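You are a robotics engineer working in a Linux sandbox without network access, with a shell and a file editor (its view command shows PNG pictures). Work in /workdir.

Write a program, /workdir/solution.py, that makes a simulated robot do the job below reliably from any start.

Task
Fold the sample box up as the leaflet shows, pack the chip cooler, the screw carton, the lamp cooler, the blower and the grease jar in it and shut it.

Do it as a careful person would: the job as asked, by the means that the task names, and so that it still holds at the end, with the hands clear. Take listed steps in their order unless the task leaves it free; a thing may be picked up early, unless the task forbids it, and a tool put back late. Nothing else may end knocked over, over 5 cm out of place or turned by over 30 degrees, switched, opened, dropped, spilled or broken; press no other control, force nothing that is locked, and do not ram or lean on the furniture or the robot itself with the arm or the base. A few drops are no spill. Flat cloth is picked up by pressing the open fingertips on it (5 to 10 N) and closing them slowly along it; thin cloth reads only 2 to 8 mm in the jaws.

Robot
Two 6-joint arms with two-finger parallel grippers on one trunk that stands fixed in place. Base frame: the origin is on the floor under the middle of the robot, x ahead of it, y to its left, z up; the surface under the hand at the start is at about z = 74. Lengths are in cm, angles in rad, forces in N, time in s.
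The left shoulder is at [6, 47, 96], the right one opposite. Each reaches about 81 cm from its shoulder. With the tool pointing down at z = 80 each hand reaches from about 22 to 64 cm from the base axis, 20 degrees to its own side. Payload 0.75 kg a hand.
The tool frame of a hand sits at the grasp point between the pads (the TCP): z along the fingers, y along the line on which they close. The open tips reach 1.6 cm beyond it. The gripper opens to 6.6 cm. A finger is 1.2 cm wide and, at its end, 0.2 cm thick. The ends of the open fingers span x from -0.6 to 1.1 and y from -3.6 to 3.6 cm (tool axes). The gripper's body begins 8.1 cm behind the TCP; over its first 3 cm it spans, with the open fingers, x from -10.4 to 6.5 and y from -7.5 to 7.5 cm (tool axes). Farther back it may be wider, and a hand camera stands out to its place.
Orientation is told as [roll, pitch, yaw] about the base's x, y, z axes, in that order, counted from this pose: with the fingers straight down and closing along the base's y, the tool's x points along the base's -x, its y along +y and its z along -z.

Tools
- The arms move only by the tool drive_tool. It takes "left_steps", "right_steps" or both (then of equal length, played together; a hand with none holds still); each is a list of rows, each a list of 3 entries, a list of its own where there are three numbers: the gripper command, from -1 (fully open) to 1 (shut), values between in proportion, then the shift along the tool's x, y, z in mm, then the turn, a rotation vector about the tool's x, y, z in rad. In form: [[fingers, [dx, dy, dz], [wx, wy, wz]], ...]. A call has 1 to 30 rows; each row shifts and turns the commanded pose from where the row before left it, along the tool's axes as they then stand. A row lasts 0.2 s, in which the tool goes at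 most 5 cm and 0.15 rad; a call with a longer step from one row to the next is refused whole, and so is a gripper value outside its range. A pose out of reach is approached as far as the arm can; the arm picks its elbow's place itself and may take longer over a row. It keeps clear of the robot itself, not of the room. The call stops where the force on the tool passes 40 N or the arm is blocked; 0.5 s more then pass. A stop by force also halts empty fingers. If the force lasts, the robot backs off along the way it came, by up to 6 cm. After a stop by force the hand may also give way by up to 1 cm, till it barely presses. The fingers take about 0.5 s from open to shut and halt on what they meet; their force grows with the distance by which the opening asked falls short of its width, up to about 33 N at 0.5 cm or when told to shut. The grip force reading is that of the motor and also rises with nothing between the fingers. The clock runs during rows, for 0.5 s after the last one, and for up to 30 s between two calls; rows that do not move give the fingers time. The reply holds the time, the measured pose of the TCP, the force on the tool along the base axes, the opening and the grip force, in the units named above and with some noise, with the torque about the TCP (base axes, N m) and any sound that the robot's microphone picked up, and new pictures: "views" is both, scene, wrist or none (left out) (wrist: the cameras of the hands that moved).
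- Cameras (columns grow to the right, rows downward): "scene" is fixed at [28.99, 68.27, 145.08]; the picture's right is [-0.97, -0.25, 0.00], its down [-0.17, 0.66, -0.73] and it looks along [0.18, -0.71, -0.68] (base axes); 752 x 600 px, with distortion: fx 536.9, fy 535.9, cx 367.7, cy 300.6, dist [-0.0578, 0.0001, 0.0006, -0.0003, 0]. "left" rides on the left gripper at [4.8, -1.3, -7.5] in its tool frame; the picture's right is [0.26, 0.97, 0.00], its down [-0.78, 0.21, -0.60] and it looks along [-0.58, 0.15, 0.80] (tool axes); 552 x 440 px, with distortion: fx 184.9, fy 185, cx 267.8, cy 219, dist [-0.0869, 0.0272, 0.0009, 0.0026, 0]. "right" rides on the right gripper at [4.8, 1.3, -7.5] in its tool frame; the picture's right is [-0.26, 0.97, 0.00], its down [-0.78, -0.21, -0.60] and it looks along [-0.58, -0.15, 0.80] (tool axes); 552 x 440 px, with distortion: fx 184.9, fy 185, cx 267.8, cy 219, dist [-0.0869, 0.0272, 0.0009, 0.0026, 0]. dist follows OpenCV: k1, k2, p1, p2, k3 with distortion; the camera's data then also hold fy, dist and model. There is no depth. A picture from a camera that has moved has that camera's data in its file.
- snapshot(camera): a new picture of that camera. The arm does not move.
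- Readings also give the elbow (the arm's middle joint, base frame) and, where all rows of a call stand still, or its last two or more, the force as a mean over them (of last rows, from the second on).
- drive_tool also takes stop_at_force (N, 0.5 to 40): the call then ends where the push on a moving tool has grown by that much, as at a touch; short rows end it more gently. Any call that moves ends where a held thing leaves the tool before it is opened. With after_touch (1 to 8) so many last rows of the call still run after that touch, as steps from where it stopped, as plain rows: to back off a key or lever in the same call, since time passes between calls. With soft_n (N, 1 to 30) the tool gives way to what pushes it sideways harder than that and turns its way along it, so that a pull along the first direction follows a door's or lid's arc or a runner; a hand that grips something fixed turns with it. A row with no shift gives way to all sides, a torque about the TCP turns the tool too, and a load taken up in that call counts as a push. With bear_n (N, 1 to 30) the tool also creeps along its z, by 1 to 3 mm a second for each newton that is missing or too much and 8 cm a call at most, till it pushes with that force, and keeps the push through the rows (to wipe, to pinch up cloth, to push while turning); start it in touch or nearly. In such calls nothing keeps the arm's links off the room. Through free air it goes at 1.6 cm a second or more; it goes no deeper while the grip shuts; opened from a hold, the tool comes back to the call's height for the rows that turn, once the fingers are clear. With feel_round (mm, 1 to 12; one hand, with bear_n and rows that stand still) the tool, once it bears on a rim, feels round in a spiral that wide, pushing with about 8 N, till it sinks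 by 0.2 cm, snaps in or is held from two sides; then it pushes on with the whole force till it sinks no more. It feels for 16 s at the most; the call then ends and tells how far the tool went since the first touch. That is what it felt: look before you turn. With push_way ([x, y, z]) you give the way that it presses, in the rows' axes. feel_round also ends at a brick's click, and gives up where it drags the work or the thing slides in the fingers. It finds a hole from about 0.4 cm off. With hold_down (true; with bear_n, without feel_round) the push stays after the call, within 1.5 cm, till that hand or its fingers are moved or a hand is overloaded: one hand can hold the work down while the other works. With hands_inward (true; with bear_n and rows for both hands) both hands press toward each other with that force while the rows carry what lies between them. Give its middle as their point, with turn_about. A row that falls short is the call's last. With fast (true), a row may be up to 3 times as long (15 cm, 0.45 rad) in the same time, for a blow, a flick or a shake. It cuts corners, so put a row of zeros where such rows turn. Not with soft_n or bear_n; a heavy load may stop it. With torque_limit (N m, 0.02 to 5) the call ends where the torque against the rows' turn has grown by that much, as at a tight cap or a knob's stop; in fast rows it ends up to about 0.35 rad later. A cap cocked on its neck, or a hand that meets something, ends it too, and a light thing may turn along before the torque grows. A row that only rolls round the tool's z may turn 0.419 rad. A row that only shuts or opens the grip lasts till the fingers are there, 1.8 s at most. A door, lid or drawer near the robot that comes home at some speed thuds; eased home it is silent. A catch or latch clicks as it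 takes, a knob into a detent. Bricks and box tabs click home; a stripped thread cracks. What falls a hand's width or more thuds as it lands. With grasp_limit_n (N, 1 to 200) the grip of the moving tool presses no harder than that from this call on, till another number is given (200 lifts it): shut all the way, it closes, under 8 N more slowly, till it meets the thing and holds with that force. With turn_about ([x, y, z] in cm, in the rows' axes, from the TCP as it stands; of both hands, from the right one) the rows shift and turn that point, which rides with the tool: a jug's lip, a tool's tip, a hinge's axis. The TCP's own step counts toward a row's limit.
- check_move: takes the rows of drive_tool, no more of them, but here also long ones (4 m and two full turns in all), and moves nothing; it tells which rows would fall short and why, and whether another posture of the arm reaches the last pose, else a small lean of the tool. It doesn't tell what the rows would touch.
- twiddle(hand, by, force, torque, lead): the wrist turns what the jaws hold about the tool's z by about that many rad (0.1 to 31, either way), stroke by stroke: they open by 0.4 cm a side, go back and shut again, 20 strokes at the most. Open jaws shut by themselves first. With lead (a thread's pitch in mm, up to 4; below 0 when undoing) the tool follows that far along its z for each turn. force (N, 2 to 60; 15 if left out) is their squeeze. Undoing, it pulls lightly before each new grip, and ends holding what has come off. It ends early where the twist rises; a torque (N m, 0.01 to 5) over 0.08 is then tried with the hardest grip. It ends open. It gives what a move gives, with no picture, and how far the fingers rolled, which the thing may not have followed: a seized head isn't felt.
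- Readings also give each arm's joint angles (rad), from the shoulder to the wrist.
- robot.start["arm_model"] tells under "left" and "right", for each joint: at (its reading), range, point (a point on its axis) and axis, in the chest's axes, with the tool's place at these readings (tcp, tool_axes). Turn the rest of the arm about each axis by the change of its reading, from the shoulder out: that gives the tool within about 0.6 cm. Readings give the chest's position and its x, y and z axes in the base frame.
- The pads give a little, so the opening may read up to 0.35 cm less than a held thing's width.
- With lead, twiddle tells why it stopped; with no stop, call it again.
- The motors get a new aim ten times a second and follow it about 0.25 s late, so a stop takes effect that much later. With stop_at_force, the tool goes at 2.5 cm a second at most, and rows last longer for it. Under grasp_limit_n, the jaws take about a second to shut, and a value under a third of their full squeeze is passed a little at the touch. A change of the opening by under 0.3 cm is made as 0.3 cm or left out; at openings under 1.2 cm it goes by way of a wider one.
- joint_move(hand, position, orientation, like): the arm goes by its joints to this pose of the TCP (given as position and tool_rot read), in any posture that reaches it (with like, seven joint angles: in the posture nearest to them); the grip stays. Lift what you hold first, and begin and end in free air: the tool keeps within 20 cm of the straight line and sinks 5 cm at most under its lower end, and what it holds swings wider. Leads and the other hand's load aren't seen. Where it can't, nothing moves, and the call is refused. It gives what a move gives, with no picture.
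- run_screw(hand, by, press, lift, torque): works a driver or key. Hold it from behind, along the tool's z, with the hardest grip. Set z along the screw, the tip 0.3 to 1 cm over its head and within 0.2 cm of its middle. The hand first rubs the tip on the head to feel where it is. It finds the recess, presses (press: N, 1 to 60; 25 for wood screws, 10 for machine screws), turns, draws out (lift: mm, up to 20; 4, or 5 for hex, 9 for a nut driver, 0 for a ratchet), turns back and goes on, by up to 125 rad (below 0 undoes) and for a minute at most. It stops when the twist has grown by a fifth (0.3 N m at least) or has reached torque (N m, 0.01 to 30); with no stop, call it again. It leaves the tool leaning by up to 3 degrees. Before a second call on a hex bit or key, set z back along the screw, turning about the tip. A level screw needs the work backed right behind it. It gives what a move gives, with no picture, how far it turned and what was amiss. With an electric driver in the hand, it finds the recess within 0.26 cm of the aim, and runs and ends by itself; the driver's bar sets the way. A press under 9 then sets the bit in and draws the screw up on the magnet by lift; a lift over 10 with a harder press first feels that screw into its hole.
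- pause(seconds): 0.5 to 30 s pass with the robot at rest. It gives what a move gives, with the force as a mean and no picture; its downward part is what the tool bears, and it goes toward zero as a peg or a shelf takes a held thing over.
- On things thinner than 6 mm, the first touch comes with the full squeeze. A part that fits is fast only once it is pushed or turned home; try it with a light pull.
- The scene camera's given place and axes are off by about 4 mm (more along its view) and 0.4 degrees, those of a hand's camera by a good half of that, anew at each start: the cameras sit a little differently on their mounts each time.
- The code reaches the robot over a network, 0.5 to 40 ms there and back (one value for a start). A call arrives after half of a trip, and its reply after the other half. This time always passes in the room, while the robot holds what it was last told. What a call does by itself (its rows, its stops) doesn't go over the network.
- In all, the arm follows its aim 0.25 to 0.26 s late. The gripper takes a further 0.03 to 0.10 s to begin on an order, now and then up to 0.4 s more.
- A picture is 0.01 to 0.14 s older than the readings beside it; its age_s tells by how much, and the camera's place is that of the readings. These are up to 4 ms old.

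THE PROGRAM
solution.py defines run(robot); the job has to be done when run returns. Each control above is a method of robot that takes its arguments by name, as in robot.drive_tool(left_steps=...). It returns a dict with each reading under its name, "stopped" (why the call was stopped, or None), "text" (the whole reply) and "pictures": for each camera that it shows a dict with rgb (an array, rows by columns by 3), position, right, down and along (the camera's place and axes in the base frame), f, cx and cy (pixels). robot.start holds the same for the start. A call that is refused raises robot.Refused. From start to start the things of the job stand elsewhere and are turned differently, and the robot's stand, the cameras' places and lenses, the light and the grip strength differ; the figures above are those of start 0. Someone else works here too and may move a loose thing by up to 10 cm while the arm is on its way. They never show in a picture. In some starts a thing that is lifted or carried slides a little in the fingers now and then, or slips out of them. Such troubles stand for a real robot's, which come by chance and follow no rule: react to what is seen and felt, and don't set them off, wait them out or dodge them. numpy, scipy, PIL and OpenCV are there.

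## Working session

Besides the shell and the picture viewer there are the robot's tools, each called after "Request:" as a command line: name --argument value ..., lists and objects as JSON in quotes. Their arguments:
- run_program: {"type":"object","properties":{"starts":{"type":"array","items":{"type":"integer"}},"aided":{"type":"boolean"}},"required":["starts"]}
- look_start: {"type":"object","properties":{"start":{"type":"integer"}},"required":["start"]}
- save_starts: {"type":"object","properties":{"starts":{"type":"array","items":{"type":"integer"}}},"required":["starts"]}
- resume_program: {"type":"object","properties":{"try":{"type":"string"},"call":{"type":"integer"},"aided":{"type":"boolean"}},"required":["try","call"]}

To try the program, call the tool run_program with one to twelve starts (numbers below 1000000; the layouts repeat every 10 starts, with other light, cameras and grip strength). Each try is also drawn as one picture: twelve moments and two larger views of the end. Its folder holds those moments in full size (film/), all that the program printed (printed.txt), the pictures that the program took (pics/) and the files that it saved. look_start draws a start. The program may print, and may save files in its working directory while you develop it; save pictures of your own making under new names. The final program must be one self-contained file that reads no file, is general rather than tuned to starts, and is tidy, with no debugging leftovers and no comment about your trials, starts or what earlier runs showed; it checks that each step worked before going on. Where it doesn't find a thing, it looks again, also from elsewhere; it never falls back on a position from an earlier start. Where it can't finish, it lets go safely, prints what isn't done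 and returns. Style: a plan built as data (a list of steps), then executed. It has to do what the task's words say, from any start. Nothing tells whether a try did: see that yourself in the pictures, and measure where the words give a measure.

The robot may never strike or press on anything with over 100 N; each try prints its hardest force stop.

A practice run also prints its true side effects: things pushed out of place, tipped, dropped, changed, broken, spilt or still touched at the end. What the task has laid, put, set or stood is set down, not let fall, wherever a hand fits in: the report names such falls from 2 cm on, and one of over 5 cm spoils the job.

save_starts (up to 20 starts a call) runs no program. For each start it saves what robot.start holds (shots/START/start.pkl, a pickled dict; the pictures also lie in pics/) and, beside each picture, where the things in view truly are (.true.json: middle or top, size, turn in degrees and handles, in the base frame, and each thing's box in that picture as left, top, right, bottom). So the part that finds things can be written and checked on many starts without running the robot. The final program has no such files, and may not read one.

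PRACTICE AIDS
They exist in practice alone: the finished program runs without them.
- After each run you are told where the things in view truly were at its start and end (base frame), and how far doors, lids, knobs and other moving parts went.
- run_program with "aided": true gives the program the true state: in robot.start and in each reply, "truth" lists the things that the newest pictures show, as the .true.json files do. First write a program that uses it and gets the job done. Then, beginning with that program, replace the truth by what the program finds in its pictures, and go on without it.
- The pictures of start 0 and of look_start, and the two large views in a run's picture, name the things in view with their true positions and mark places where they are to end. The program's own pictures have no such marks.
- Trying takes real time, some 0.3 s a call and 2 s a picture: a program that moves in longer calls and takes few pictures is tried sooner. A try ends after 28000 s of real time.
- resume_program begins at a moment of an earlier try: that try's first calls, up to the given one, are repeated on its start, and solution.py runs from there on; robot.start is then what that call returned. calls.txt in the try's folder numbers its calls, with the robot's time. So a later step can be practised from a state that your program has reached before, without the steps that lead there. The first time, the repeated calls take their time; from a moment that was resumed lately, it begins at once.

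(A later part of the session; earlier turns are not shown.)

```bash
cd /workdir/dev; cat model.py room.py job.py
```

```text
TABLE = 74.0
CARD = 0.28
HX, HY, WALL = 10.15, 8.65, 5.12


def mirrored(pts):
    return [(-x, y) for x, y in pts]


def whole(pts):
    return pts + mirrored(pts)[::-1]


SIDE = [(HX, -8.33), (15.27, -8.33), (15.27, 8.33), (HX, 8.33)]
EAR = [(10.45, 8.33), (15.08, 8.33), (15.08, 12.4), (14.2, 14.2), (10.45, 14.2)]
FRONT_EAR = [(10.45, -8.33), (15.08, -8.33), (15.08, -12.5), (14.2, -14.35), (10.45, -14.35)]
WING = [(9.65, 14.35), (10.9, 14.7), (12.2, 15.8), (13.97, 19.0), (13.97, 27.7), (9.65, 29.48)]
# name: (parent, a point on the crease, the way the panel runs from it, outline on the flat blank)
PANELS = {
    'base': (None, None, None, whole([(HX, -HY), (HX, HY)])),
    'near': ('base', (-HX, 0), (-1, 0), mirrored(SIDE)),
    'far': ('base', (HX, 0), (1, 0), SIDE),
    'near_front': ('near', (0, -8.33), (0, -1), mirrored(FRONT_EAR)),
    'far_front': ('far', (0, -8.33), (0, -1), FRONT_EAR),
    'near_back': ('near', (0, 8.33), (0, 1), mirrored(EAR)),
    'far_back': ('far', (0, 8.33), (0, 1), EAR),
    'front': ('base', (0, -HY), (0, -1), whole([(10.22, -13.77), (10.22, -HY)])),
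    'rim': ('front', (0, -13.77), (0, -1), whole([(9.9, -14.44), (9.9, -13.77)])),
    'inner': ('rim', (0, -14.44), (0, -1), whole([(9.75, -19.42), (9.75, -14.44)])),
    'back': ('base', (0, HY), (0, 1), whole([(HX, HY), (HX, 13.77)])),
    'lid': ('back', (0, 13.77), (0, 1), whole([(9.65, 13.77), (9.65, 30.05)])),
    'near_wing': ('lid', (-9.65, 0), (-1, 0), mirrored(WING)),
    'far_wing': ('lid', (9.65, 0), (1, 0), WING),
    'tuck': ('lid', (0, 30.05), (0, 1), whole([(9.15, 30.05), (8.0, 34.35)])),
}
NAMES = list(PANELS)
IX = {n: i for i, n in enumerate(NAMES)}
SLOT = [(3.8, -8.2), (7.4, -8.2), (7.4, -7.78), (3.8, -7.78)]


def outline(name):
    P = np.array(PANELS[name][3], float)
    Q = np.roll(P, -1, 0)
    return P if np.sum(P[:, 0] * Q[:, 1] - P[:, 1] * Q[:, 0]) > 0 else P[::-1]


OUTLINES = [outline(n) for n in NAMES]


def panel_frames(B, q):
    """Where each panel's flat coordinates lie, for base pose B and crease angles q (degrees)."""
    F = [B]
    for i, n in enumerate(NAMES[1:], 1):
        parent, p, d, _ = PANELS[n]
        a = rad(q[i])
        c, s = math.cos(a), math.sin(a)
        u, w = np.array([d[0], d[1], 0.0]), np.array([0, 0, 1.0])
        R = np.eye(3) + (c - 1) * (np.outer(u, u) + np.outer(w, w)) + s * (np.outer(w, u) - np.outer(u, w))
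        p = np.array([p[0], p[1], 0.0])
        F.append(F[IX[parent]] @ pose(R, p - R @ p))
    return np.array(F)


def edge_samples(gap=0.6):
    """Points on the cut edges (kind 0) and creases (kind 1): panel, x, y, outward x, y, kind."""
    out = []
    for i, P in enumerate(OUTLINES):
        for a, b in zip(P, np.roll(P, -1, 0)):
            L = np.linalg.norm(b - a)
            t = (b - a) / L
            n = np.array([t[1], -t[0]])
            k = max(1, int(L / gap))
            for f in (np.arange(k) + 0.5) / k:
                p = a + f * (b - a)
                other = [j for j, Q in enumerate(OUTLINES) if j != i and within(Q, (p + 0.03 * n)[None])[0]]
                if NAMES[i] == 'inner' and n[1] < -0.9 and 3.95 < abs(p[0]) < 7.3:
                    p = p + 0.3 * n
                out.append([i, *p, *n, other[0] if other else -1])
    for sx in (1, -1):
        for x in np.arange(4.05, 7.2, 0.5):
            out += [[0, sx * x, SLOT[0][1], 0, 1, -1], [0, sx * x, SLOT[2][1], 0, -1, -1]]
        out += [[0, sx * SLOT[0][0], -7.97, sx, 0, -1], [0, sx * SLOT[1][0], -7.97, -sx, 0, -1]]
    return np.array(out)


def within(P, pts, margin=0.0):
    E = np.roll(P, -1, 0) - P
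    N = np.c_[E[:, 1], -E[:, 0]] / np.linalg.norm(E, axis=1)[:, None]
    return np.all(pts @ N.T - np.sum(N * P, 1) < margin, axis=1)


EDGES = edge_samples()


def box_pose(x, y, yaw):
    return pose(rotv([0, 0, rad(yaw)]), [x, y, TABLE + CARD / 2])
STAND_X, STAND_Z, TABLE_EDGE, LEAFLET_X = 18.3, 83.3, 28.3, 66.0


def hand_boxes(side):
    """The hand behind its fingers as boxes in the tool frame: rail, camera, drive housing, wrist."""
    return np.array([[[-2.5, -7.5, -9.5], [2.0, 7.5, -7.0]],
                     [[2.0, -1.4 * side - 1, -9.0], [6.4, -1.4 * side + 1, -6.8]],
                     [[-11.5, -2.3, -12.5], [-2.0, 2.3, -8.5]],
                     [[-3.0, -3.2, -22.0], [3.0, 3.2, -9.5]]])


def hand_points(side):
    return np.array([lo + (hi - lo) * np.array(k) / 2 for lo, hi in hand_boxes(side) for k in np.ndindex(3, 3, 3)])


def body_gap(T, side, P):
    """How far points stay from the hand's body."""
    Q = xf(inv(T), P)[:, None]
    lo, hi = hand_boxes(side).transpose(1, 0, 2)
    return np.linalg.norm(np.maximum(np.maximum(lo - Q, Q - hi), 0), axis=2).min()


def finger_gap(T, gap, P):
    """About how far points stay from the fingers; below zero they are inside one."""
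    x, y, z = xf(inv(T), P).T
    back = 1.6 - z
    return np.max([-back, back - 9, gap / 2 - np.abs(y), 0.94 * (np.abs(y) - gap / 2 - np.minimum(0.2 + 0.36 * back, 2.4)),
                   0.96 * (np.abs(x - 0.38) - np.minimum(0.53 + 0.3 * back, 2.5))], 0).min()


def panel_points(pitch=1.0):
    out = [np.c_[EDGES[:, :3]]]
    for i, P in enumerate(OUTLINES):
        G = np.stack(np.meshgrid(*[np.arange(a + pitch / 2, b, pitch) for a, b in zip(P.min(0), P.max(0))]), -1).reshape(-1, 2)
        G = G[within(P, G)]
        out.append(np.c_[np.full(len(G), i), G])
    return np.vstack(out)


SKIN = panel_points()


def skin(F, without=()):
    """Points all over the box for panel frames F, leaving out the named panels."""
    S = SKIN[~np.isin(SKIN[:, 0], [IX.get(n, -1) for n in without])]
    M = F[S[:, 0].astype(int)]
    return M[:, :3, 0] * S[:, 1:2] + M[:, :3, 1] * S[:, 2:3] + M[:, :3, 3]


def short_of(value, wanted, unit=1.0):
    return max(0.0, (wanted - value) / unit) ** 2


def strain(arm, T, things=None):
    """How awkward a pose is for an arm: about 1 for each limit that it comes near."""
    q, over = arm.joints(T, None)
    P = xf(T, hand_points(arm.side))
    cost = short_of(-over, 9, 3) + short_of(q[4], 0.4, 0.15) + short_of(1.9, q[4], 0.15) + short_of(1.1, q[1], 0.07)
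    cost += short_of(2.7, abs(q[5]), 0.2) + short_of(1.6, abs(q[3]), 0.6) + short_of(room_gap(P), 2.5, 1)
    if things is not None:
        cost += short_of(body_gap(T, arm.side, things), 2, 1)
    return cost


def effort(arm, poses, things=None):
    """The mean strain along a path, and much more where a wrist joint would have to pass its end."""
    turns = np.diff([arm.joints(T, None)[0] for T in poses], axis=0)
    return np.mean([strain(arm, T, things) for T in poses]) + 20 * np.any(np.abs(turns) > 3.0)


def room_gap(P):
    """How far points stay from the table, the robot's stand and the leaflet."""
    x, y, z = P.T
    leaflet = np.maximum(np.abs(y) - 23, 0.9 * (LEAFLET_X + 0.4 * (z - TABLE) - x))
    return np.min([z - TABLE, np.maximum(x - STAND_X, z - STAND_Z), leaflet])


def arm_line(arm, q):
    """Points along the forearm and the hand."""
    E, W, T, _ = arm.chain.links(q + arm.offsets)
    return np.vstack([np.linspace(E, W, 8), np.linspace(W, xf(T, [0, 0, -9]), 4)[1:]])


def crowding(arm, T, other, poses):
    """About 1 where an arm at this pose comes too near the other arm at any of its poses."""
    swept = np.vstack([np.vstack([xf(P, hand_points(other.side)), arm_line(other, other.joints(P, None)[0])]) for P in poses])
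    return short_of(body_gap(T, arm.side, swept), 5, 1.5) + short_of(cdist(arm_line(arm, arm.joints(T, None)[0]), swept).min(), 10, 2)


def clearance(arm, q, gap, things, other):
    """The least distance of an arm from the room, the given points and the other arm."""
    T, line = arm.true(q), arm_line(arm, q)
    P = xf(T, np.vstack([hand_points(arm.side), [[0.38, y * gap / 2, 1.6] for y in (-1, 1)]]))
    Q = np.vstack([xf(other.aim, hand_points(other.side)), other.aim[:3, 3]])
    far = arm_line(other, other.q_aim)
    return min(room_gap(P), body_gap(T, arm.side, things), finger_gap(T, gap, things), cdist(line[:8], things).min() - 4,
               body_gap(T, arm.side, Q) - 2, body_gap(T, arm.side, far) - 5, cdist(line, far).min() - 10)


def crease(F, name, at):
    """Frame on a crease: x runs out along the flat flap, z is the normal of the panel it hangs on."""
    parent, p, d, _ = PANELS[name]
    return F[IX[parent]] @ pose(rz(math.atan2(d[1], d[0])), (p[0], at, 0) if d[0] else (at, p[1], 0))


def astride(H, u, w, lean, gap, flip, finger=-1, slant=0):
    """Tool pose with the jaws across a crease, leaning inward, the inner (-1) or outer (1) fingertip at (u, w)."""
    R = ry(-rad(lean)) @ rotv([rad(slant), 0, 0]) @ frame([0, 0, -1], [flip, 0, 0])
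    w += 0.55 * abs(math.sin(rad(slant)))
    w += 0.2 * max(0.0, -finger * math.sin(rad(lean)))
    return H @ tip_pose(R, [u, 0, w], TIP + [0, finger * flip * gap / 2, 0])
class Failed(Exception):
    pass


class Bench:
    """The robot at its table: getting about, calibrating and keeping track of the box."""

    def __init__(s, robot):
        s.rig = Rig(robot)
        s.left, s.right = s.rig.left, s.rig.right
        s.box, s.scene, s.goods = None, None, {}

    def other(s, arm):
        return s.right if arm is s.left else s.left

    def things(s, without=()):
        """Points on the box and the loose things, without the named panels and things."""
        box = [skin(s.box.frames(), without)] if s.box else []
        return np.vstack([[[0, 0, 0]]] + box + [good_points(n, place) for n, place in s.goods.items() if n not in without])

    def go(s, arm, goal, width=None, margin=1.5, **options):
        """Takes a hand to a pose through free air, by way of higher poses where the direct way isn't clear."""
        if arm.unsure:
            s.rig.settle(arm)
        things, start, best = s.things(), arm.aim, (-np.inf, None)
        gaps = {arm.width, arm.width if width is None else width}
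        inward = unit(arm.chain.S - start[:3, 3]) * [1, 1, 0]
        for h, back in ((0, 0), (5, 0), (10, 0), (16, 0), (10, 10), (20, 12)):
            via = [pose(T[:3, :3], raised(T, h)[:3, 3] + back * inward) for T in (start, goal)] if h else []
            q = [arm.q_aim] + [arm.joints(T, None)[0] for T in via + [goal]]
            path = []
            for a, b in zip(q, q[1:]):
                n = 1 + int(span(arm.true(a), arm.true(b), 3.0) + 2 * np.abs(b - a).max())
                path += list(np.linspace(a, b, n + 1)[1:])
            room = [min(clearance(arm, c, g, things, s.other(arm)) for g in gaps) for c in path]
            worth = min(room) - min(margin, room[-1] - 0.1, clearance(arm, q[0], arm.width, things, s.other(arm)) - 0.1)
            if worth > best[0]:
                best = worth, path
            if worth >= 0:
                break
        if best[0] < -0.5:
            note('tight way', round(best[0], 1))
        return s.rig.move({arm: [arm.true(c) for c in best[1]]}, **{'speed': 4.0, 'free': True, 'width': width, **options})

    def park(s, arm, **options):
        return s.go(arm, tip_pose(frame(lean(0, 0), [0, 1, 0]), [33, 44 * arm.side, 96]), **options)

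    def view(s, camera):
        """A picture from a hand's camera or the scene's, placed as calibrated."""
        arm = s.rig.arms.get(camera)
        view = View(s.rig.robot.snapshot(camera=camera)['pictures'][camera], arm)
        if arm:
            view.T = arm.now @ view.seat @ arm.mount
        elif s.scene is not None:
            view.T = s.scene
        return view

    def survey_poses(s, arm, count):
        """Easy poses over the blank that differ as much as may be in their joint angles."""
        rng, options = np.random.default_rng(1), []
        for p in rng.uniform([-12, 5 * arm.side - 13, 6, -180, 0, -180], [12, 5 * arm.side + 13 + 8 * (arm.side > 0), 12, 180, 40, 180], (700, 6)):
            T = tip_pose(frame(lean(p[3], p[4]), lean(p[5], 90)), xf(s.box.pose, p[:3]))
            ahead = units(xf(inv(T), xf(s.box.pose, FLAT)) - [4.8, 0, -7.5])
            if strain(arm, T) < 0.4 and np.sum((ahead[:, 2] > 0.6) & (ahead[:, 0] > -0.55)) > 80:
                options.append((T, arm.joints(T, None)[0] * [3, 3, 3, 1.5, 2, 1]))
        chosen = [options[0]]
        while len(chosen) < count:
            chosen.append(max(options, key=lambda o: min(np.linalg.norm(o[1] - c[1]) for c in chosen)))
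        return [T for T, q in sorted(chosen, key=lambda o: o[1][5])]

    def survey(s):
        """Finds the flat blank and, by looking at it from many poses, how the arms differ from their readings."""
        for arm in (s.left, s.right):
            s.park(arm, width=OPEN)
        for attempt in range(4):
            s.scene, s.box = None, None
            scene = s.view('scene')
            s.box = Box(find_blank(scene))
            first = sight_blank(scene, s.box.pose, 0.005)
            if not first:
                continue
            sights, fingers = [(scene, *first)], []
            for arm in (s.right, s.left):
                views = []
                for T in s.survey_poses(arm, 8):
                    s.go(arm, T, margin=3, rest=1)
                    views.append(s.view(arm.hand))
                    seen = sight_blank(views[-1], s.box.pose, 0.1)
                    sights += [(views[-1], *seen)] if seen else []
                fingers.append((views[0], sight_fingers(views)))
                s.park(arm)
            last = sight_blank(s.view('scene'), s.box.pose, 0.005)
            still = last and np.abs(xf(last[0] @ inv(first[0]), FLAT) - FLAT)[:, :2].max() < 0.4
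            note('survey', [sum(v.arm is a for v, *_ in sights) for a in (s.left, s.right)], still)
            if still and all(sum(v.arm is a for v, *_ in sights) >= 5 for a in (s.left, s.right)):
                s.box = Box(calibrate([s.left, s.right], sights, fingers, s.box.state[:3]))
                s.scene = s.box.pose @ first[0]
                return
        raise Failed('the flat box was not found')

    def look(s, *arms, slid=1.0):
        """Updates the box's place and angles from the scene's camera and those of the given hands."""
        sights = [Sight(s.view(c)) for c in ['scene'] + [a.hand for a in arms]]
        before, tries = (s.box.state.copy(), s.box.doubt.copy()), []
        for doubt, shift in [(slid, (0, 0))] + [(3.0, (x, y)) for x in (0, -6, 6) for y in (0, -6, 6)]:
            s.box.state, s.box.doubt = before[0].copy(), before[1].copy()
            s.box.state[:2] += shift
            count, share = s.box.fit(sights, doubt)
            tries.append((count, share, s.box.state, s.box.doubt))
            if slid <= 0.5 or (share > 0.6 and count > 120):
                break
        count, share, s.box.state, s.box.doubt = max(tries, key=lambda t: t[0])
        seen(s, sights, count, share, len(tries))
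        return share

    def floor(s, spot):
        x, y, _ = xf(inv(s.box.pose), [*spot, TABLE])
        return TABLE + CARD * (abs(x) < HX and abs(y) < HY)

    def sight_goods(s, view, names=GOODS):
        """Takes over the places of the things that a picture shows well, and returns their names."""
        found = []
        for name in names:
            (place, quality), period = find_good(view, name, s.floor), GOODS[name].period
            if quality > 0.7:
                before = s.goods.get(name, place)[3]
                place[3] = before + (period and (place[3] - before + period / 2) % period - period / 2)
                s.goods[name] = place
                found.append(name)
            spotted(s, view, name, place, quality)
        return found

    def search(s, name):
        """Looks for a thing whose place isn't known, first from where the hand is and then from other places."""
        arm = s.right
        for spot in [None, None] + [(44, -24), (*(s.box.state[:2] - [4, 6]),), (52, -28), (38, -30), (46, -14), (34, -14), (48, -40)]:
            if name in s.goods:
                return
            if spot is not None:
                azimuth = math.degrees(math.atan2(*(spot - arm.chain.S[:2])[::-1]))
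                s.go(arm, tip_pose(frame(lean(azimuth, 15), lean(azimuth + 90, 90)), [*spot, TABLE + 15]), rest=1, width=OPEN)
            elif arm.width < OPEN:
                s.rig.move({arm: arm.aim}, width=OPEN, rest=2)
            for camera in ('right', 'scene'):
                s.sight_goods(s.view(camera), [n for n in GOODS if n not in s.goods])
        if name not in s.goods:
            raise Failed(f'the {name} was not found')

    def find_goods(s):
        s.sight_goods(s.view('scene'))
        for name in GOODS:
            s.search(name)
        s.park(s.right)
```

```bash
cd /workdir/dev; cat fold.py plan.py dbg.py mk.py
```

```text
# flap: (its width, the stretch of its crease where the free edge runs straight)
FLAPS = {'near': (WALL, -6.5, 6.5), 'far': (WALL, -6.5, 6.5), 'near_wing': (4.32, 20.0, 26.5), 'far_wing': (4.32, 20.0, 26.5),
         'tuck': (4.3, -6.5, 6.5), 'near_back': (5.87, -12.5, -12.5), 'far_back': (5.87, 12.5, 12.5)}
EAR_WIDTH = 4.93
FLIPS = (1, -1)
FLOOR = CARD / 2


def gap_for(width, angle, u, lean):
    """The opening at which jaws astride a crease hold its flap at this angle."""
    a, p = rad(angle), rad(lean)
    along, normal, closing = np.array([[math.cos(a), math.sin(a)], [math.sin(a), -math.cos(a)], [math.cos(p), math.sin(p)]])
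    tip = np.array([u, FLOOR + 0.2 * max(0.0, closing[1])])
    if angle < 90 + lean:
        return (width * along + CARD / 2 * normal - tip) @ closing
    return (CARD / 2 - tip @ normal) / (closing @ normal)


def bend_for(rest):
    """How far a crease has to be bent so that it springs back to this angle."""
    return 15 + rest / 0.6


def rest_after(bend):
    return 0.6 * (bend - 15)


class Folder(Bench):
    """Folds the flaps that one hand can manage, and moves the box to where that hand works well."""

    def stance(s, arm, name, spots, stations):
        """At which spot along a crease, and which way round, the jaws best go through these (u, lean, gap) stations."""
        F, things = s.box.frames(), s.things([name] + [n for n in NAMES if PANELS[n][0] == name])

        def cost(at, flip):
            H = crease(F, name, at)
            return sum(strain(arm, astride(H, u, 0.1, lean, gap, flip), things) for u, lean, gap in stations) + \
                0.01 * (at - np.mean(spots)) ** 2 + 0.03 * abs(arm.joints(astride(H, 0, 0, 0, OPEN, flip), None)[0][5] - arm.q[5])
        at, flip = min(((at, flip) for at in spots for flip in FLIPS), key=lambda c: cost(*c))
        note('stance', name, round(at, 1), flip, round(cost(at, flip), 1))
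        return at, flip

    def purchase(s, name, stroke):
        """What to take a side by, as (flap, width, spots): lying flat on the table, its own edge gives a finger too little hold."""
        ear, (width, lo, hi) = name + '_back', FLAPS[name]
        if s.box[name] > 5:
            return name, width, np.linspace(lo, hi, 7)
        jut, at = min((xf(crease(s.box.frames(), name, at), [width, 0, 0])[0], at) for at in (lo, hi))
        if jut < TABLE_EDGE + 0.5 and stroke % 4 == 0:
            return name, width, [at]
        return (name, EAR_WIDTH, [10.4]) if s.box[ear] > 7 else (ear, FLAPS[ear][0], FLAPS[ear][1:2])

    def lift_side(s, name, rest, place=None):
        """Takes a side off the table, stroke by stroke, until it stands high enough to be pinched."""
        arm = s.left
        for stroke in range(5):
            if s.box[name] > rest:
                return
            if place and (np.abs(s.box.state[:3] - place) > [4.5, 4, 8]).any():
                s.carry(place)
            flap, width, spots = s.purchase(name, stroke)
            first, last = (-8 if s.box[name] < 5 and width == WALL else -3), (32 if name == 'near' else 39)
            at, flip = s.stance(arm, flap, spots, [(-1.5, first, OPEN), (-1.5, last, 5)])
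            s.go(arm, astride(crease(s.box.frames(), flap, at), -3, 9, 0, OPEN, flip), width=OPEN, rest=1)
            s.look(arm)
            angle, H = max(0.0, s.box[flap]), crease(s.box.frames(), flap, at)
            reached = s.lift_stroke(arm, H, flip, width, angle, 110 if flap == name else 36, first, last)
            s.let_go(arm, H, flip)
            s.box.expect(flap, max(angle, rest_after(reached)), 12)
            s.look(arm)
        raise Failed(f'the {name} side could not be lifted off the table')

    def turn_side(s, name, place):
        """Pinches a raised side and bends it far over, so that it springs back to nearly upright."""
        arm = s.left

        def swing(T, first, last):
            H = crease(s.box.frames(), name, 0)
            return [H @ pose(ry(-rad(a - first)), [0, 0, 0]) @ inv(H) @ T for a in np.linspace(first, last, 7)]
        for attempt in range(3):
            s.carry(place)
            first = 90 + np.clip(s.box[name] - 60, -25, 0)
            handle, T = s.take_wall(arm, [name], lambda handle, T: 3 * effort(arm, swing(T, first, 144)[::3]), depth=2.7)
            path = swing(T, 90 + np.clip(s.box[name] - 60, -25, 0), 144 + 2 * attempt)
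            s.rig.move({arm: path}, speed=1.5, rest=2)
            where(s, arm, 'over')
            s.rig.move({arm: path[-2:0:-1]}, speed=2)
            s.leave_wall(arm)
            s.box.expect(name, 76, 8)
            s.look(arm)
            if s.box[name] > 72:
                return
        raise Failed(f'the {name} side does not stay up')

    def pin(s, arm, H, flip, u, lean):
        """Sets the open jaws down astride a flap, snug against its edge, and presses the card on the table inside its crease."""
        s.rig.move({arm: astride(H, u + 0.6, 1.0, lean, OPEN, flip)}, free=True)
        s.rig.move({arm: [astride(H, x, FLOOR + 0.05, lean, OPEN, flip) for x in (u + 0.6, u)]}, speed=0.4)
        arm.finger = -flip
        return not s.rig.move({arm: [astride(H, u, 0.1, lean, OPEN, flip)] * 2}, push={arm: [0, 0, -21]})['stopped']

    def lift_stroke(s, arm, H, flip, width, angle, bend, first, last):
        """The outer finger takes a low flap's edge up by friction as the hand leans; returns the bend reached."""
        u, reached = gap_for(width, angle, 0, 0) - 0.2 - OPEN, angle
        if not s.pin(arm, H, flip, u, first):
            return reached
        s.rig.move({arm: astride(H, u, 0.1, first, OPEN - 0.1, flip)}, width=0, grasp_limit_n=6 if bend < 40 else 6.5)
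        tell(s, arm, H, flip, f'pin u{u:.1f}')
        u = gap_for(width, angle, 0, 0) - arm.gap
        leans = np.linspace(first, last, 43)
        hold = width * np.sin(rad(angle - first)) + u * np.sin(rad(first))
        angles = leans + np.degrees(np.arcsin(np.clip((hold - u * np.sin(np.radians(leans))) / width, -1, 1)))
        stations = [(a, p, gap_for(width, a, u, p)) for a, p in zip(angles, leans) if a < bend + 1]
        for part in np.array_split(np.array(stations), 2):
            r = s.rig.move({arm: [astride(H, u, 0.1, p, g, flip) for a, p, g in part[::-5][::-1]]}, speed=1.2, push={arm: [0, 0, -18]})
            tell(s, arm, H, flip, f'lift {np.round(part[-1],1)}')
            if r['stopped'] or arm.gap < part[-1, 2] - 1:
                return (reached + part[-1, 0]) / 2
            reached = part[-1, 0]
        return reached

    def let_go(s, arm, H, flip):
        """Opens the jaws and rights the hand about the pinning fingertip, then lifts it off."""
        T = inv(H) @ arm.now
        u, lean = xf(T, [TIP[0], -flip * arm.gap / 2, TIP[2]])[0], math.degrees(math.atan2(T[0, 2], -T[2, 2]))
        s.rig.move({arm: astride(H, u, 0.1, lean, arm.gap, flip)}, push={arm: [0, 0, -10]})
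        arm.width, gaps, leans = arm.gap, np.linspace(arm.gap, OPEN, 4)[1:], np.linspace(lean, 0, 4)[1:]
        s.rig.move({arm: [astride(H, u, 0.1, p, g, flip) for p, g in zip(leans, gaps)]}, width=gaps, grasp_limit_n=200)
        s.rig.move({arm: arm.aim}, push={arm: [0, 0, 0]})
        arm.finger = 0
        s.rig.move({arm: [astride(H, u, w, 0, OPEN, flip) for w in (2, 8)]}, speed=2.5, rest=1)

    def wall_grip(s, name, at, flip, slant, depth):
        """Tool pose with the jaws on either face of a wall that stands at an angle, slanting along it."""
        lean = np.clip(s.box[name] - 60, -25, 0)
        R = ry(-rad(lean)) @ rotv([rad(slant), 0, 0]) @ frame([0, 0, -1], [flip, 0, 0])
        return crease(s.box.frames(), name, at) @ tip_pose(R, ry(-rad(lean)) @ [-0.3 * (name == 'front'), 0, depth + 0.01 * abs(slant)])

    def handles(s, *names):
        return [(n, at, flip, slant) for n in names if s.box[n] > 24 for at in (-4.5, -2, 0, 2, 4.5) for flip in FLIPS for slant in (-24, -12, 0, 12, 24)]

    def take_wall(s, arm, names, cost=lambda handle, T: 0.0, depth=1.9):
        """Pinches one of the named walls, in the way that costs least."""
        other, things = s.other(arm), s.things(names + ['rim', 'inner'] * ('front' in names))

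        def total(handle):
            T = s.wall_grip(*handle, depth)
            return strain(arm, T, things) + crowding(arm, T, other, [other.aim]) + 0.02 * handle[1] ** 2 + (handle[3] / 30) ** 2 + cost(handle, T)
        best = min(s.handles(*names), key=total)
        note('take', best, round(total(best), 1))
        s.go(arm, backed(s.wall_grip(*best, depth), 7), width=OPEN, rest=1)
        s.look(arm)
        T = s.wall_grip(*best, depth)
        s.rig.move({arm: T}, speed=1.5)
        s.rig.move({arm: [T] * 6}, width=np.linspace(5.5, 0, 6), grasp_limit_n=200, rest=1)
        where(s, arm, 'took')
        if s.box[best[0]] < rest_after(65):
            s.box.expect(best[0], rest_after(65), 8)
        return best, T

    def leave_wall(s, arm):
        s.rig.move({arm: arm.aim}, width=5, grasp_limit_n=200, push={arm: [0, 0, 0]}, rest=1)
        s.rig.move({arm: backed(arm.aim, 7)}, width=OPEN, rest=1)

    def moved_with_box(s, T, place):
        return box_pose(*place) @ inv(s.box.pose) @ T

    def drag(s, arm, place):
        """Draws the box, which this hand has pinched, over the table to a place."""
        goal = s.moved_with_box(arm.aim, place)
        s.rig.move({arm: [raised(arm.aim, 0.4), raised(goal, 0.4), goal]}, speed=2.0, rest=1)
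        s.box.state[:3] = place
        s.box.state[:2] += arm.now[:2, 3] - goal[:2, 3]

    def tipped(s, T, angle):
        """Where a pose that rides with the box lies when the box is tipped about its far edge."""
        hinge = crease(s.box.frames(), 'far', 0)
        return hinge @ pose(ry(rad(angle)), [0, 0, 0]) @ inv(hinge) @ T

    def carry(s, place):
        """Takes the box by a standing side and draws it to a place."""
        arm = s.left
        for attempt in range(3 if s.handles('near', 'far') else 0):
            if (np.abs(s.box.state[:3] - place) < [1.5, 1.5, 4]).all():
                return True
            s.take_wall(arm, ['near', 'far'], lambda handle, T: 2 * effort(arm, [T, s.moved_with_box(T, place)]))
            s.drag(arm, place)
            s.leave_wall(arm)
            s.look(arm, slid=2.0)
        return (np.abs(s.box.state[:3] - place) < [3, 3, 6]).all()

    def move_box(s, place):
        if not s.carry(place):
            raise Failed('the box could not be moved to where the hands reach it')
class Job(Closer):
    def release(s):
        s.unhold(s.right)
        s.park(s.left)


ENDS, FRONT, SEAT, LID = (40, 10, 0), (39, 4, -5), (42, 1, -15), (41, -1, 0)
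PLAN = [
    ('survey',),
    ('find_goods',),
    ('lift_side', 'near', 26),
    ('turn_side', 'near', (44, 21, 4)),
    ('lift_side', 'far', 36, (42, 20, 3)),
    ('turn_side', 'far', (38, 21, 2)),
    ('move_box', ENDS),
    ('fold_ears', 'front', 88),
    ('fold_ears', 'back', 88),
    ('set_upright', 'far'),
    ('raise_front', FRONT),
    ('roll_front',),
    ('seat_front', SEAT),
    ('raise_lid', LID),
    ('fold_flap', 'near_wing', 84),
    ('fold_flap', 'far_wing', 84),
    ('fold_flap', 'tuck', 45),
    ('release',),
    ('pack', 'chip cooler'),
    ('pack', 'screw carton'),
    ('pack', 'lamp cooler'),
    ('pack', 'blower'),
    ('pack', 'grease jar'),
    ('lower_lid',),
    ('tuck_in',),
]
import pickle,base64,zlib
TN={'near':'left side','far':'right side','near_front':'left front ear','far_front':'right front ear','near_back':'left back ear','far_back':'right back ear','front':'front wall','rim':'wall top','inner':'inner wall','back':'back wall','lid':'lid','near_wing':'left lid wing','far_wing':'right lid wing','tuck':'lid flap'}
TQ=np.zeros(15); TB=[0,0,0]; SHOTS=[]; BENCH=[]
def tq(r):
    for t in r.get('truth',[]):
        if t['name']=='sample box': TB[:]=[*t['centre'][:2],t['yaw']]
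        for k,v in TN.items():
            if t['name']=='sample box '+v: TQ[IX[k]]=t['now']
    return TQ
SH=dict(zip(NAMES,'B n f nF fF nB fB F R I K L nW fW T'.split()))
def angles(q): return ' '.join(f"{SH[n]}{v:.0f}" for n,v in zip(NAMES,q) if abs(v)>1)
LINES=[]; TEXT=[]
def note(*a):
    line=f"{BENCH[0].rig.last['time_s']:.0f} "+' '.join(map(str,a)); LINES.append(line)

def seen(s,sights,count,share,tries):
    q=tq(s.rig.robot.lasttruth); b=s.box.state
    note(f"look#{len(SHOTS)} {count} {share:.2f}{'' if tries==1 else ' x%d'%tries} {np.round(b[:3],1)} {angles(b[3:])} | d{np.round(b[:3]-TB,1)} {angles(q)}")
    SHOTS.append(dict(state=b.copy(),doubt=s.box.doubt.copy(),truth=(list(TB),q.copy()),views=[dict(png=cv2.imencode('.png',v.view.rgb)[1],T=v.view.T,K=v.view.K,d=v.view.d) for v in sights]))
def spotted(s,view,name,place,quality):
    t=[t for t in s.rig.robot.lasttruth.get('truth',[]) if t['name']==name]
    if SPOT: note('see',view.arm.hand[0] if view.arm else 's',name[:4],f'{quality:.2f}',None if place is None else np.round(place,1),*([np.round(t[0]['centre'],1),t[0]['yaw'],'tilt%s'%t[0].get('tilt')] if t else []))
SPOT=False
def tell(s,a,H,flip,tag):
    T=inv(H)@a.now; i,o=[xf(T,[.38,k*flip*a.gap/2,1.6])[::2] for k in(-1,1)]; r=s.rig.last
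    note(f"{tag} {np.round(i,1)} {np.round(o,1)} gap{a.gap} g{r[a.hand+'_grip_force']} F{np.round(a.force)}",angles(tq(r)),np.round(TB,1),'STOP' if r['stopped'] else '')
def torques(s,a,tag):
    r=s.rig.last; J=a.chain.jacobian(a.q); tau=J[:3].T@a.force/100+J[3:].T@np.array(r[a.hand+'_torque']); qc=a.chain.ik(a.cmd,a.q)[0]
    note(tag,'tau',np.round(tau,2),'K*dq',np.round((a.q-qc)*a.STIFF,2),'g',np.round(a.weight(a.q)[1:5],1),'way',a.way,'lever',np.round(J[2,1:3]),'err',np.round((a.q-a.q_aim)*1e3))
def where(s,a,tag):
    r=s.rig.last; B=inv(s.box.pose)
    note(f"{tag} {a.hand[0]} tip{np.round(xf(B@a.now,TIP),1)} err{np.round(xf(B@a.now,TIP)-xf(B@a.aim,TIP),1)} gap{a.gap} g{r[a.hand+'_grip_force']} F{np.round(a.force)}"+(f" o{s.other(a).force[2]:.0f}/{s.other(a).read[2,3]:.2f}" if s.other(a).push.any() else ''),angles(tq(r)),np.round(TB,1),'STOP' if r['stopped'] else '')
class Spy:
    def __init__(s,robot): s.robot=robot; s.start=robot.start; s.Refused=robot.Refused; s.lasttruth={}
    def __getattr__(s,k):
        f=getattr(s.robot,k)
        def call(**kw):
            r=f(**kw)
            if 'truth' in r: s.lasttruth=r; tq(r)
            if r.get('stopped'): note('STOP',r['stopped'][:90])
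            odd={a:b for a,b in r.items() if a not in s.start and a not in('stopped','truth','text','pictures','taken','stops so far') and 'mean' not in a and 'allow' not in a and not a.startswith('stopped')}
            if odd: note('ODD',k,str(odd)[:250])
            return r
        return call
def dump(o):
    if isinstance(o,(Arm,Rig,Bench,Box,Chain)): return {'@':type(o).__name__,**{k:dump(v) for k,v in o.__dict__.items() if k not in('robot','last','left','right','arms')}}
    return o
def checkpoint(s,k):
    pickle.dump(dict(step=k,time=s.rig.last['time_s'],bench=dump(s),arms={h:dump(a) for h,a in s.rig.arms.items()},TQ=TQ,TB=TB),open(f'ck{k}.pkl','wb'))
def load(d):
    if isinstance(d,dict) and '@' in d:
        o=object.__new__(Job if d['@']=='Job' else globals()[d['@']]); o.__dict__.update({k:load(v) for k,v in d.items() if k!='@'}); return o
    return d
def restore(robot,blob):
    c=pickle.loads(zlib.decompress(base64.b64decode(blob))); s=load(c['bench']); g=s.rig
    g.robot,g.last,g.arms=robot,robot.start,{h:load(a) for h,a in c['arms'].items()}
    s.goods=getattr(s,'goods',{})
    g.clicks=getattr(g,'clicks',0); s.left,s.right=g.left,g.right=g.arms['left'],g.arms['right']; TQ[:]=c['TQ']; TB[:]=c['TB']
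    for a in g.arms.values(): a.update(robot.start); a.finger=0; a.unsure=bool(np.abs(a.push).sum()==0 and (a.width>6 or a.now[2,3]>84))
    return s,c['step']
def run(robot):
    np.set_printoptions(suppress=True,linewidth=200)
    robot=Spy(robot)
    s,k0=restore(robot,BLOB) if BLOB else (Job(robot),0)
    BENCH[:]=[s]; SHOTS.clear(); LINES.clear()
    try:
        for k,(name,*args) in list(enumerate(PLAN))[k0:UNTIL]:
            note('==',k,name,*args); getattr(s,name)(*args); checkpoint(s,k+1)
    except Failed as e: print('FAILED',e)
    finally:
        pickle.dump(SHOTS,open('shots.pkl','wb')); open('notes.txt','w').write('\n'.join(LINES)+'\n')
        if VERBOSE: print('\n'.join(LINES[-3:]))
#!/usr/bin/env python3
"""mk.py [until] [run step] [-v]: builds the dev solution, optionally resuming from a checkpoint"""
import sys,pickle,base64,zlib,glob,os
os.chdir(os.path.dirname(os.path.abspath(__file__)))
a=[x for x in sys.argv[1:] if x!='-v']; blob=None
if len(a)>1:
    d=glob.glob(f'../runs/{a[1]}*')[0]; raw=open(f'{d}/ck{a[2]}.pkl','rb').read(); t=pickle.loads(raw)['time']; blob=base64.b64encode(zlib.compress(raw)).decode()
    c=[l.split() for l in open(d+'/calls.txt') if l[0].isdigit()]
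    print('resume',os.path.basename(d),[' '.join(l) for l in c if abs(float(l[1])-t)<.06],t)
parts=[f for f in open('parts.txt').read().split()]
src='\n\n'.join(open(p+'.py').read() for p in parts+['dbg'])
open('../solution.py','w').write(src+f"\nUNTIL={a[0] if a else 99}\nVERBOSE={'-v' in sys.argv}\nBLOB={blob!r}\n")
compile(open('../solution.py').read(),'s','exec')
```

```bash
cd /workdir/dev; cat walls.py
```

```text
def on_inner(front, curl, d, off=0.0):
    """Where a point lies across the front crease: d along the inner wall and off its outer face."""
    rim = np.interp(curl, [0, 26, 123, 180], [0, 12, 14, 75])
    a = np.radians([front, front + rim, front + curl, front + curl - 90])
    return np.array([np.cos(a), np.sin(a)]) @ [WALL, 0.67, d, off]


def pinch_inner(front, curl):
    return *on_inner(front, curl, 2.9), front + curl - 90, 0


def squeeze_inner(front, curl, lean):
    """The station at which one fingertip bears on the inner wall and the other on the front wall."""
    u, w = on_inner(front, curl, 3.4, CARD / 2)
    a = rad(front)
    return u, w, lean, min(5.5, (CARD / 2 - u * math.sin(a) + w * math.cos(a)) / math.sin(a - rad(lean)))


class Builder(Folder):
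    """The folds for which one hand holds the box down while the other works."""

    def slants(s, arm, at, tilts):
        """Ways of pointing a hand at a place, from about the side of its shoulder."""
        azimuth = math.degrees(math.atan2(*(at - arm.chain.S)[1::-1]))
        return [frame(lean(azimuth + turn, tilt), lean(azimuth + turn + roll, 90))
                for tilt in tilts for turn in (-50, -25, 0, 25, 50) for roll in (0, 45, 90, 135, 180, 225, 270, 315)]

    def hold(s, arm, y, work):
        """Presses the box's floor on the table with shut fingertips, clear of the other hand's poses."""
        other, things = s.other(arm), s.things(['base'])
        swept = np.vstack([np.vstack([xf(T, hand_points(other.side)), arm_line(other, other.joints(T, None)[0])]) for T in work])

        def cost(T):
            return strain(arm, T, things) + short_of(body_gap(T, arm.side, swept), 6, 1.5) + short_of(finger_gap(T, 0, things), 1.5, 0.7) + \
                short_of(cdist(arm_line(arm, arm.joints(T, None)[0]), swept).min(), 10, 2) + 3 * (1 + T[2, 2])
        spots = xf(s.box.pose, [[x, y, FLOOR] for x in (-2, 1)])
        T = min((tip_pose(R, p) for p in spots for R in s.slants(arm, p, (10, 22, 34))), key=cost)
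        note('hold', arm.hand, round(cost(T), 1), 'tilt', round(math.degrees(math.acos(-T[2, 2]))))
        T = inv(s.box.pose) @ T
        s.go(arm, raised(s.box.pose @ T, 8), width=0, rest=1)
        s.look(arm)
        T = s.box.pose @ T
        T = raised(T, 0.5 * abs(T[2, 0]) + 0.2 * abs(T[2, 1]))
        s.rig.move({arm: raised(T, 1.0)}, free=True)
        s.rig.move({arm: T}, speed=0.4)
        s.rig.move({arm: [T] * 3}, push={arm: [0, 0, -20]})
        where(s, arm, 'held')

    def unhold(s, arm):
        s.rig.move({arm: [arm.aim] * 2}, push={arm: [0, 0, 0]})
        s.rig.move({arm: raised(arm.aim, 8)})

    def ear_sweep(s, name, R, first, last):
        """Tool poses that take a fingertip round with an ear's outer face."""
        spot = np.sign(np.mean(OUTLINES[IX[name]], 0)) * [HX + 2.8, 12.7]
        return [tip_pose(R, xf(s.box.frames(**{name: a})[IX[name]], [*spot, -0.8])) for a in np.linspace(first, last, 2 + int(abs(last - first) / 20))]

    def fold_ears(s, end, rest):
        """Turns in the two ears at one end of the box."""
        arm, names, ways = s.right if end == 'front' else s.left, ['far_' + end, 'near_' + end], {}
        inward = s.box.pose[:3, 1] * (1 if end == 'front' else -1)
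        for name in names:
            things, spots = s.things([name]), [T[:3, 3] for T in s.ear_sweep(name, np.eye(3), -15, 130)[::2]]

            def cost(R):
                poses = [tip_pose(R, p + TIP) for p in spots]
                return sum(strain(arm, T, things) + short_of(finger_gap(T, 0, things), 1.0, 0.5) for T in poses) + \
                    strain(arm, backed(poses[0], 7)) + 6 * abs(R[:, 2] @ s.box.pose[:3, 0]) + 2 * short_of(R[:, 2] @ inward, 0.55, 0.3)
            ways[name] = min(s.slants(arm, spots[1], (25, 35, 45)), key=cost)
            note('ear', name, round(cost(ways[name]), 1), np.round(s.box.pose[:3, :3].T @ ways[name], 1).T.tolist())
        s.hold(s.other(arm), 5.0 if end == 'front' else -5.0, [T for n in names for T in s.ear_sweep(n, ways[n], -15, 130)[::2]])
        for name in names:
            bend = bend_for(rest) - 5
            for attempt in range(4):
                path = s.ear_sweep(name, ways[name], s.box[name] - 18, bend)
                s.go(arm, backed(path[0], 6), width=0)
                s.rig.move({arm: path}, speed=1.2)
                where(s, arm, name)
                back = s.ear_sweep(name, ways[name], bend, rest - 20)
                s.rig.move({arm: back + [raised(back[-1], 7)]}, speed=2.5, rest=1)
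                s.box.expect(name, rest, 20)
                s.box.expect(PANELS[name][0], s.box[PANELS[name][0]], 4)
                s.look(arm, slid=0.5)
                if s.box[name] > rest - 7:
                    break
                bend = min(bend + 8, 168)
            else:
                raise Failed(f'the {name} ear does not stay in')
        s.unhold(s.other(arm))

    def set_upright(s, name):
        """Pinches a side upright once more, so that it stays as steep as its crease allows."""
        s.take_wall(s.left, [name])
        s.leave_wall(s.left)
        s.look(s.left)

    def front_path(s, at, flip, stations, finger):
        H = crease(s.box.frames(), 'front', at)
        return [astride(H, *station, flip, finger) for station in stations]

    def front_stance(s, spots, stations, finger):
        things = s.things(['front', 'rim', 'inner'])

        def cost(option):
            path = s.front_path(*option, stations, finger)
            return 3 * effort(s.right, path, things) + 0.02 * option[0] ** 2
        best = min([(at, flip) for at in spots for flip in FLIPS], key=cost)
        note('front', best, round(cost(best), 1))
        return best

    def scoop_front(s):
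        """Tips the box by its near side so that a finger gets under the front flap, and pinches the flap."""
        arm = s.right
        scoop = [(13.5, 0.9, -45, 6), (9.3, 0.9, -45, 6), (*on_inner(20, 25, 2.9, CARD / 2), -45, 6)]
        stance = s.front_stance((-5, -3), scoop + [pinch_inner(5, 60), pinch_inner(5, 110)], 1)
        for attempt in range(4):
            s.go(arm, raised(s.front_path(*stance, scoop[:1], 1)[0], 5), width=6)
            _, T = s.take_wall(s.left, ['near'])
            s.rig.move({s.left: s.tipped(T, 13 + 2 * attempt)}, speed=1.2)
            s.rig.move({arm: s.front_path(*stance, scoop[:2], 1)}, speed=1.2, rest=1, views='scene')
            where(s, arm, 'under')
            s.rig.move({arm: s.front_path(*stance, scoop[2:], 1), s.left: T}, speed=1.0)
            s.rig.move({arm: s.front_path(*stance, [pinch_inner(20, 25)] * 4, 1)}, width=np.linspace(4.5, 0, 4), grasp_limit_n=200, rest=1, views='scene')
            where(s, arm, 'pinched')
            s.leave_wall(s.left)
            if arm.gap > 0.08:
                for name, angle in (('front', 20), ('rim', 12), ('inner', 12)):
                    s.box.expect(name, angle, 8)
                return stance
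            s.rig.move({arm: backed(arm.aim, 6)}, width=6)
            s.look(arm, s.left)
        raise Failed('the front flap could not be lifted off the table')

    def raise_front(s, place):
        """Creases the rim and the front wall by the pinched flap, and lets it back to where it stays."""
        arm, stance = s.right, s.scoop_front()
        path = [pinch_inner(*a) for a in ((20, 25), (8, 60), (5, 85), (5, 110), (15, 75), (40, 60), (65, 50), (32, 55))]
        s.box.state[:3] = place
        s.rig.move({arm: s.front_path(*stance, path[:5], 1)}, speed=1.5)
        where(s, arm, 'curled')
        s.hold(s.left, 4.0, s.front_path(*stance, path[4:7], 1))
        stance = xf(inv(s.box.pose) @ arm.aim, TIP)[0], stance[1]
        s.rig.move({arm: s.front_path(*stance, path[5:7], 1)}, speed=1.2)
        where(s, arm, 'upright')
        s.rig.move({arm: s.front_path(*stance, path[7:], 1)}, speed=1.6)
        s.rig.move({arm: arm.aim}, width=3, rest=1)
        s.rig.move({arm: backed(arm.aim, 5)}, rest=1)
        for name, angle in (('front', 30), ('rim', 5), ('inner', 40)):
            s.box.expect(name, angle, 10)
        s.look(arm, slid=0.5)

    def roll_front(s):
        """Rolls the inner wall over the ears as the front wall rises, and squeezes it till its tabs click home."""
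        arm = s.right
        rise = [(*on_inner(f, c, d, off), -50, g) for f, c, d, off, g in ((s.box['front'], 45, 1.3, 1.2, 0), (s.box['front'], 45, 1.3, 0.2, 0), (50, 48, 1.2, 0.2, 0), (70, 50, 1.4, 0.2, 3), (84, 54, 2.4, 0.2, 4.4))]
        rise += [squeeze_inner(*a) for a in ((88, 60, -52), (89, 78, -46), (90, 92, -38))]
        down = [squeeze_inner(*a) for a in ((90, 115, -26), (90, 135, -16), (90, 155, -8), (90, 178, 0))]
        stance = 4.0, -1
        if not s.left.push.any():
            s.hold(s.left, 4.0, s.front_path(*stance, rise[::2], -1))
        s.go(arm, backed(s.front_path(*stance, rise[:1], -1)[0], 5), width=0, rest=1)
        s.rig.move({arm: s.front_path(*stance, rise[:-2], -1)}, width=[g[3] for g in rise[:-2]], speed=1.0, grasp_limit_n=200)
        s.rig.move({arm: s.front_path(*stance, rise[-2:], -1)}, width=[g[3] for g in rise[-2:]], speed=1.0, push={arm: [0, 0, -6]})
        where(s, arm, 'level')
        for name, angle in (('front', 90), ('rim', 9), ('inner', 80), ('near_front', 92), ('far_front', 92)):
            s.box.expect(name, angle, 4)
        poses = s.front_path(*stance, down, -1)
        s.unhold(s.left)
        s.take_wall(s.left, ['far'])
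        s.leave_wall(s.left)
        s.take_wall(s.left, ['near'], lambda handle, T: crowding(s.left, T, arm, poses[-1:]))
        s.rig.move({arm: poses}, width=[g[3] for g in down], speed=1.0, rest=1)
        for squeeze in range(6):
            s.rig.move({arm: poses[-1]}, width=0, rest=2, push={arm: [0, 0, 0]})
            where(s, arm, 'shut')
            if arm.gap < 1.0:
                break
        s.leave_wall(s.left)
        for name, angle in (('rim', 55), ('inner', 122), ('near', 88), ('far', 88)):
            s.box.expect(name, angle, 4)

    def rim_press(s, pinch):
        """The easiest pose in which the left fingertips press on the rim beside the right hand's pinch, and its cost."""
        poses = [s.box.pose @ tip_pose(frame(lean(0, slant), [flip, 0, 0]), [x, 0.7 - HY, WALL + 0.6])
                 for x in (-8, -6.5) for slant in (4, 12, 20, 28) for flip in FLIPS]
        costs = [strain(s.left, P) + crowding(s.left, P, s.right, [pinch]) for P in [s.left.pressing(T, 13 * (T[:3, 2] + [0, 0, -1])) for T in poses]]
        return poses[np.argmin(costs)], min(costs)

    def seat_front(s, place):
        """Presses the rim down, beside the light pinch that keeps the inner wall in, till both tabs click."""
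        left, right = s.left, s.right
        s.drag(right, place)
        (T, cost), clicks = s.rim_press(right.aim), s.rig.clicks
        note('press', round(cost, 1), np.round(T[:3, 2], 2))
        s.go(left, raised(T, 5), width=0, rest=1)
        s.look(left, slid=0.5)
        T = s.rim_press(right.aim)[0]
        for attempt in range(5):
            spot = moved(T, s.box.pose[:3, 1] * (0, 0, 0.4, -0.4, 0)[attempt])
            s.rig.move({left: raised(spot, 1.5)}, push={left: [0, 0, 0]})
            s.rig.move({left: raised(spot, 0.3)}, speed=0.7)
            s.rig.move({left: [spot] * 3}, push={left: (11 + attempt / 2) * (T[:3, 2] + [0, 0, -1])})
            s.rig.move({right: right.aim}, width=1.4, grasp_limit_n=200, push={right: [0, 0, -4]}, rest=2)
            where(s, left, 'pressed')
            for width, limit in ((0, 7), (1.5, 200), (0, 200)):
                if s.rig.clicks < clicks + 2:
                    s.rig.move({right: right.aim}, width=width, grasp_limit_n=limit, rest=2)
                    where(s, right, f'jaws {width}')
            if s.rig.clicks >= clicks + 2:
                break
        s.rig.move({left: raised(spot, 4)}, push={left: [0, 0, 0]})
        s.leave_wall(right)
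        if s.rig.clicks < clicks + 2:
            raise Failed('the tabs of the front wall did not click')
        for name, angle in (('front', 89.5), ('rim', 81), ('inner', 98.5), ('near', 89), ('far', 89), ('near_front', 89.6), ('far_front', 89.6)):
            s.box.expect(name, angle, 0)
        s.look(left, right, slid=0.5)
```

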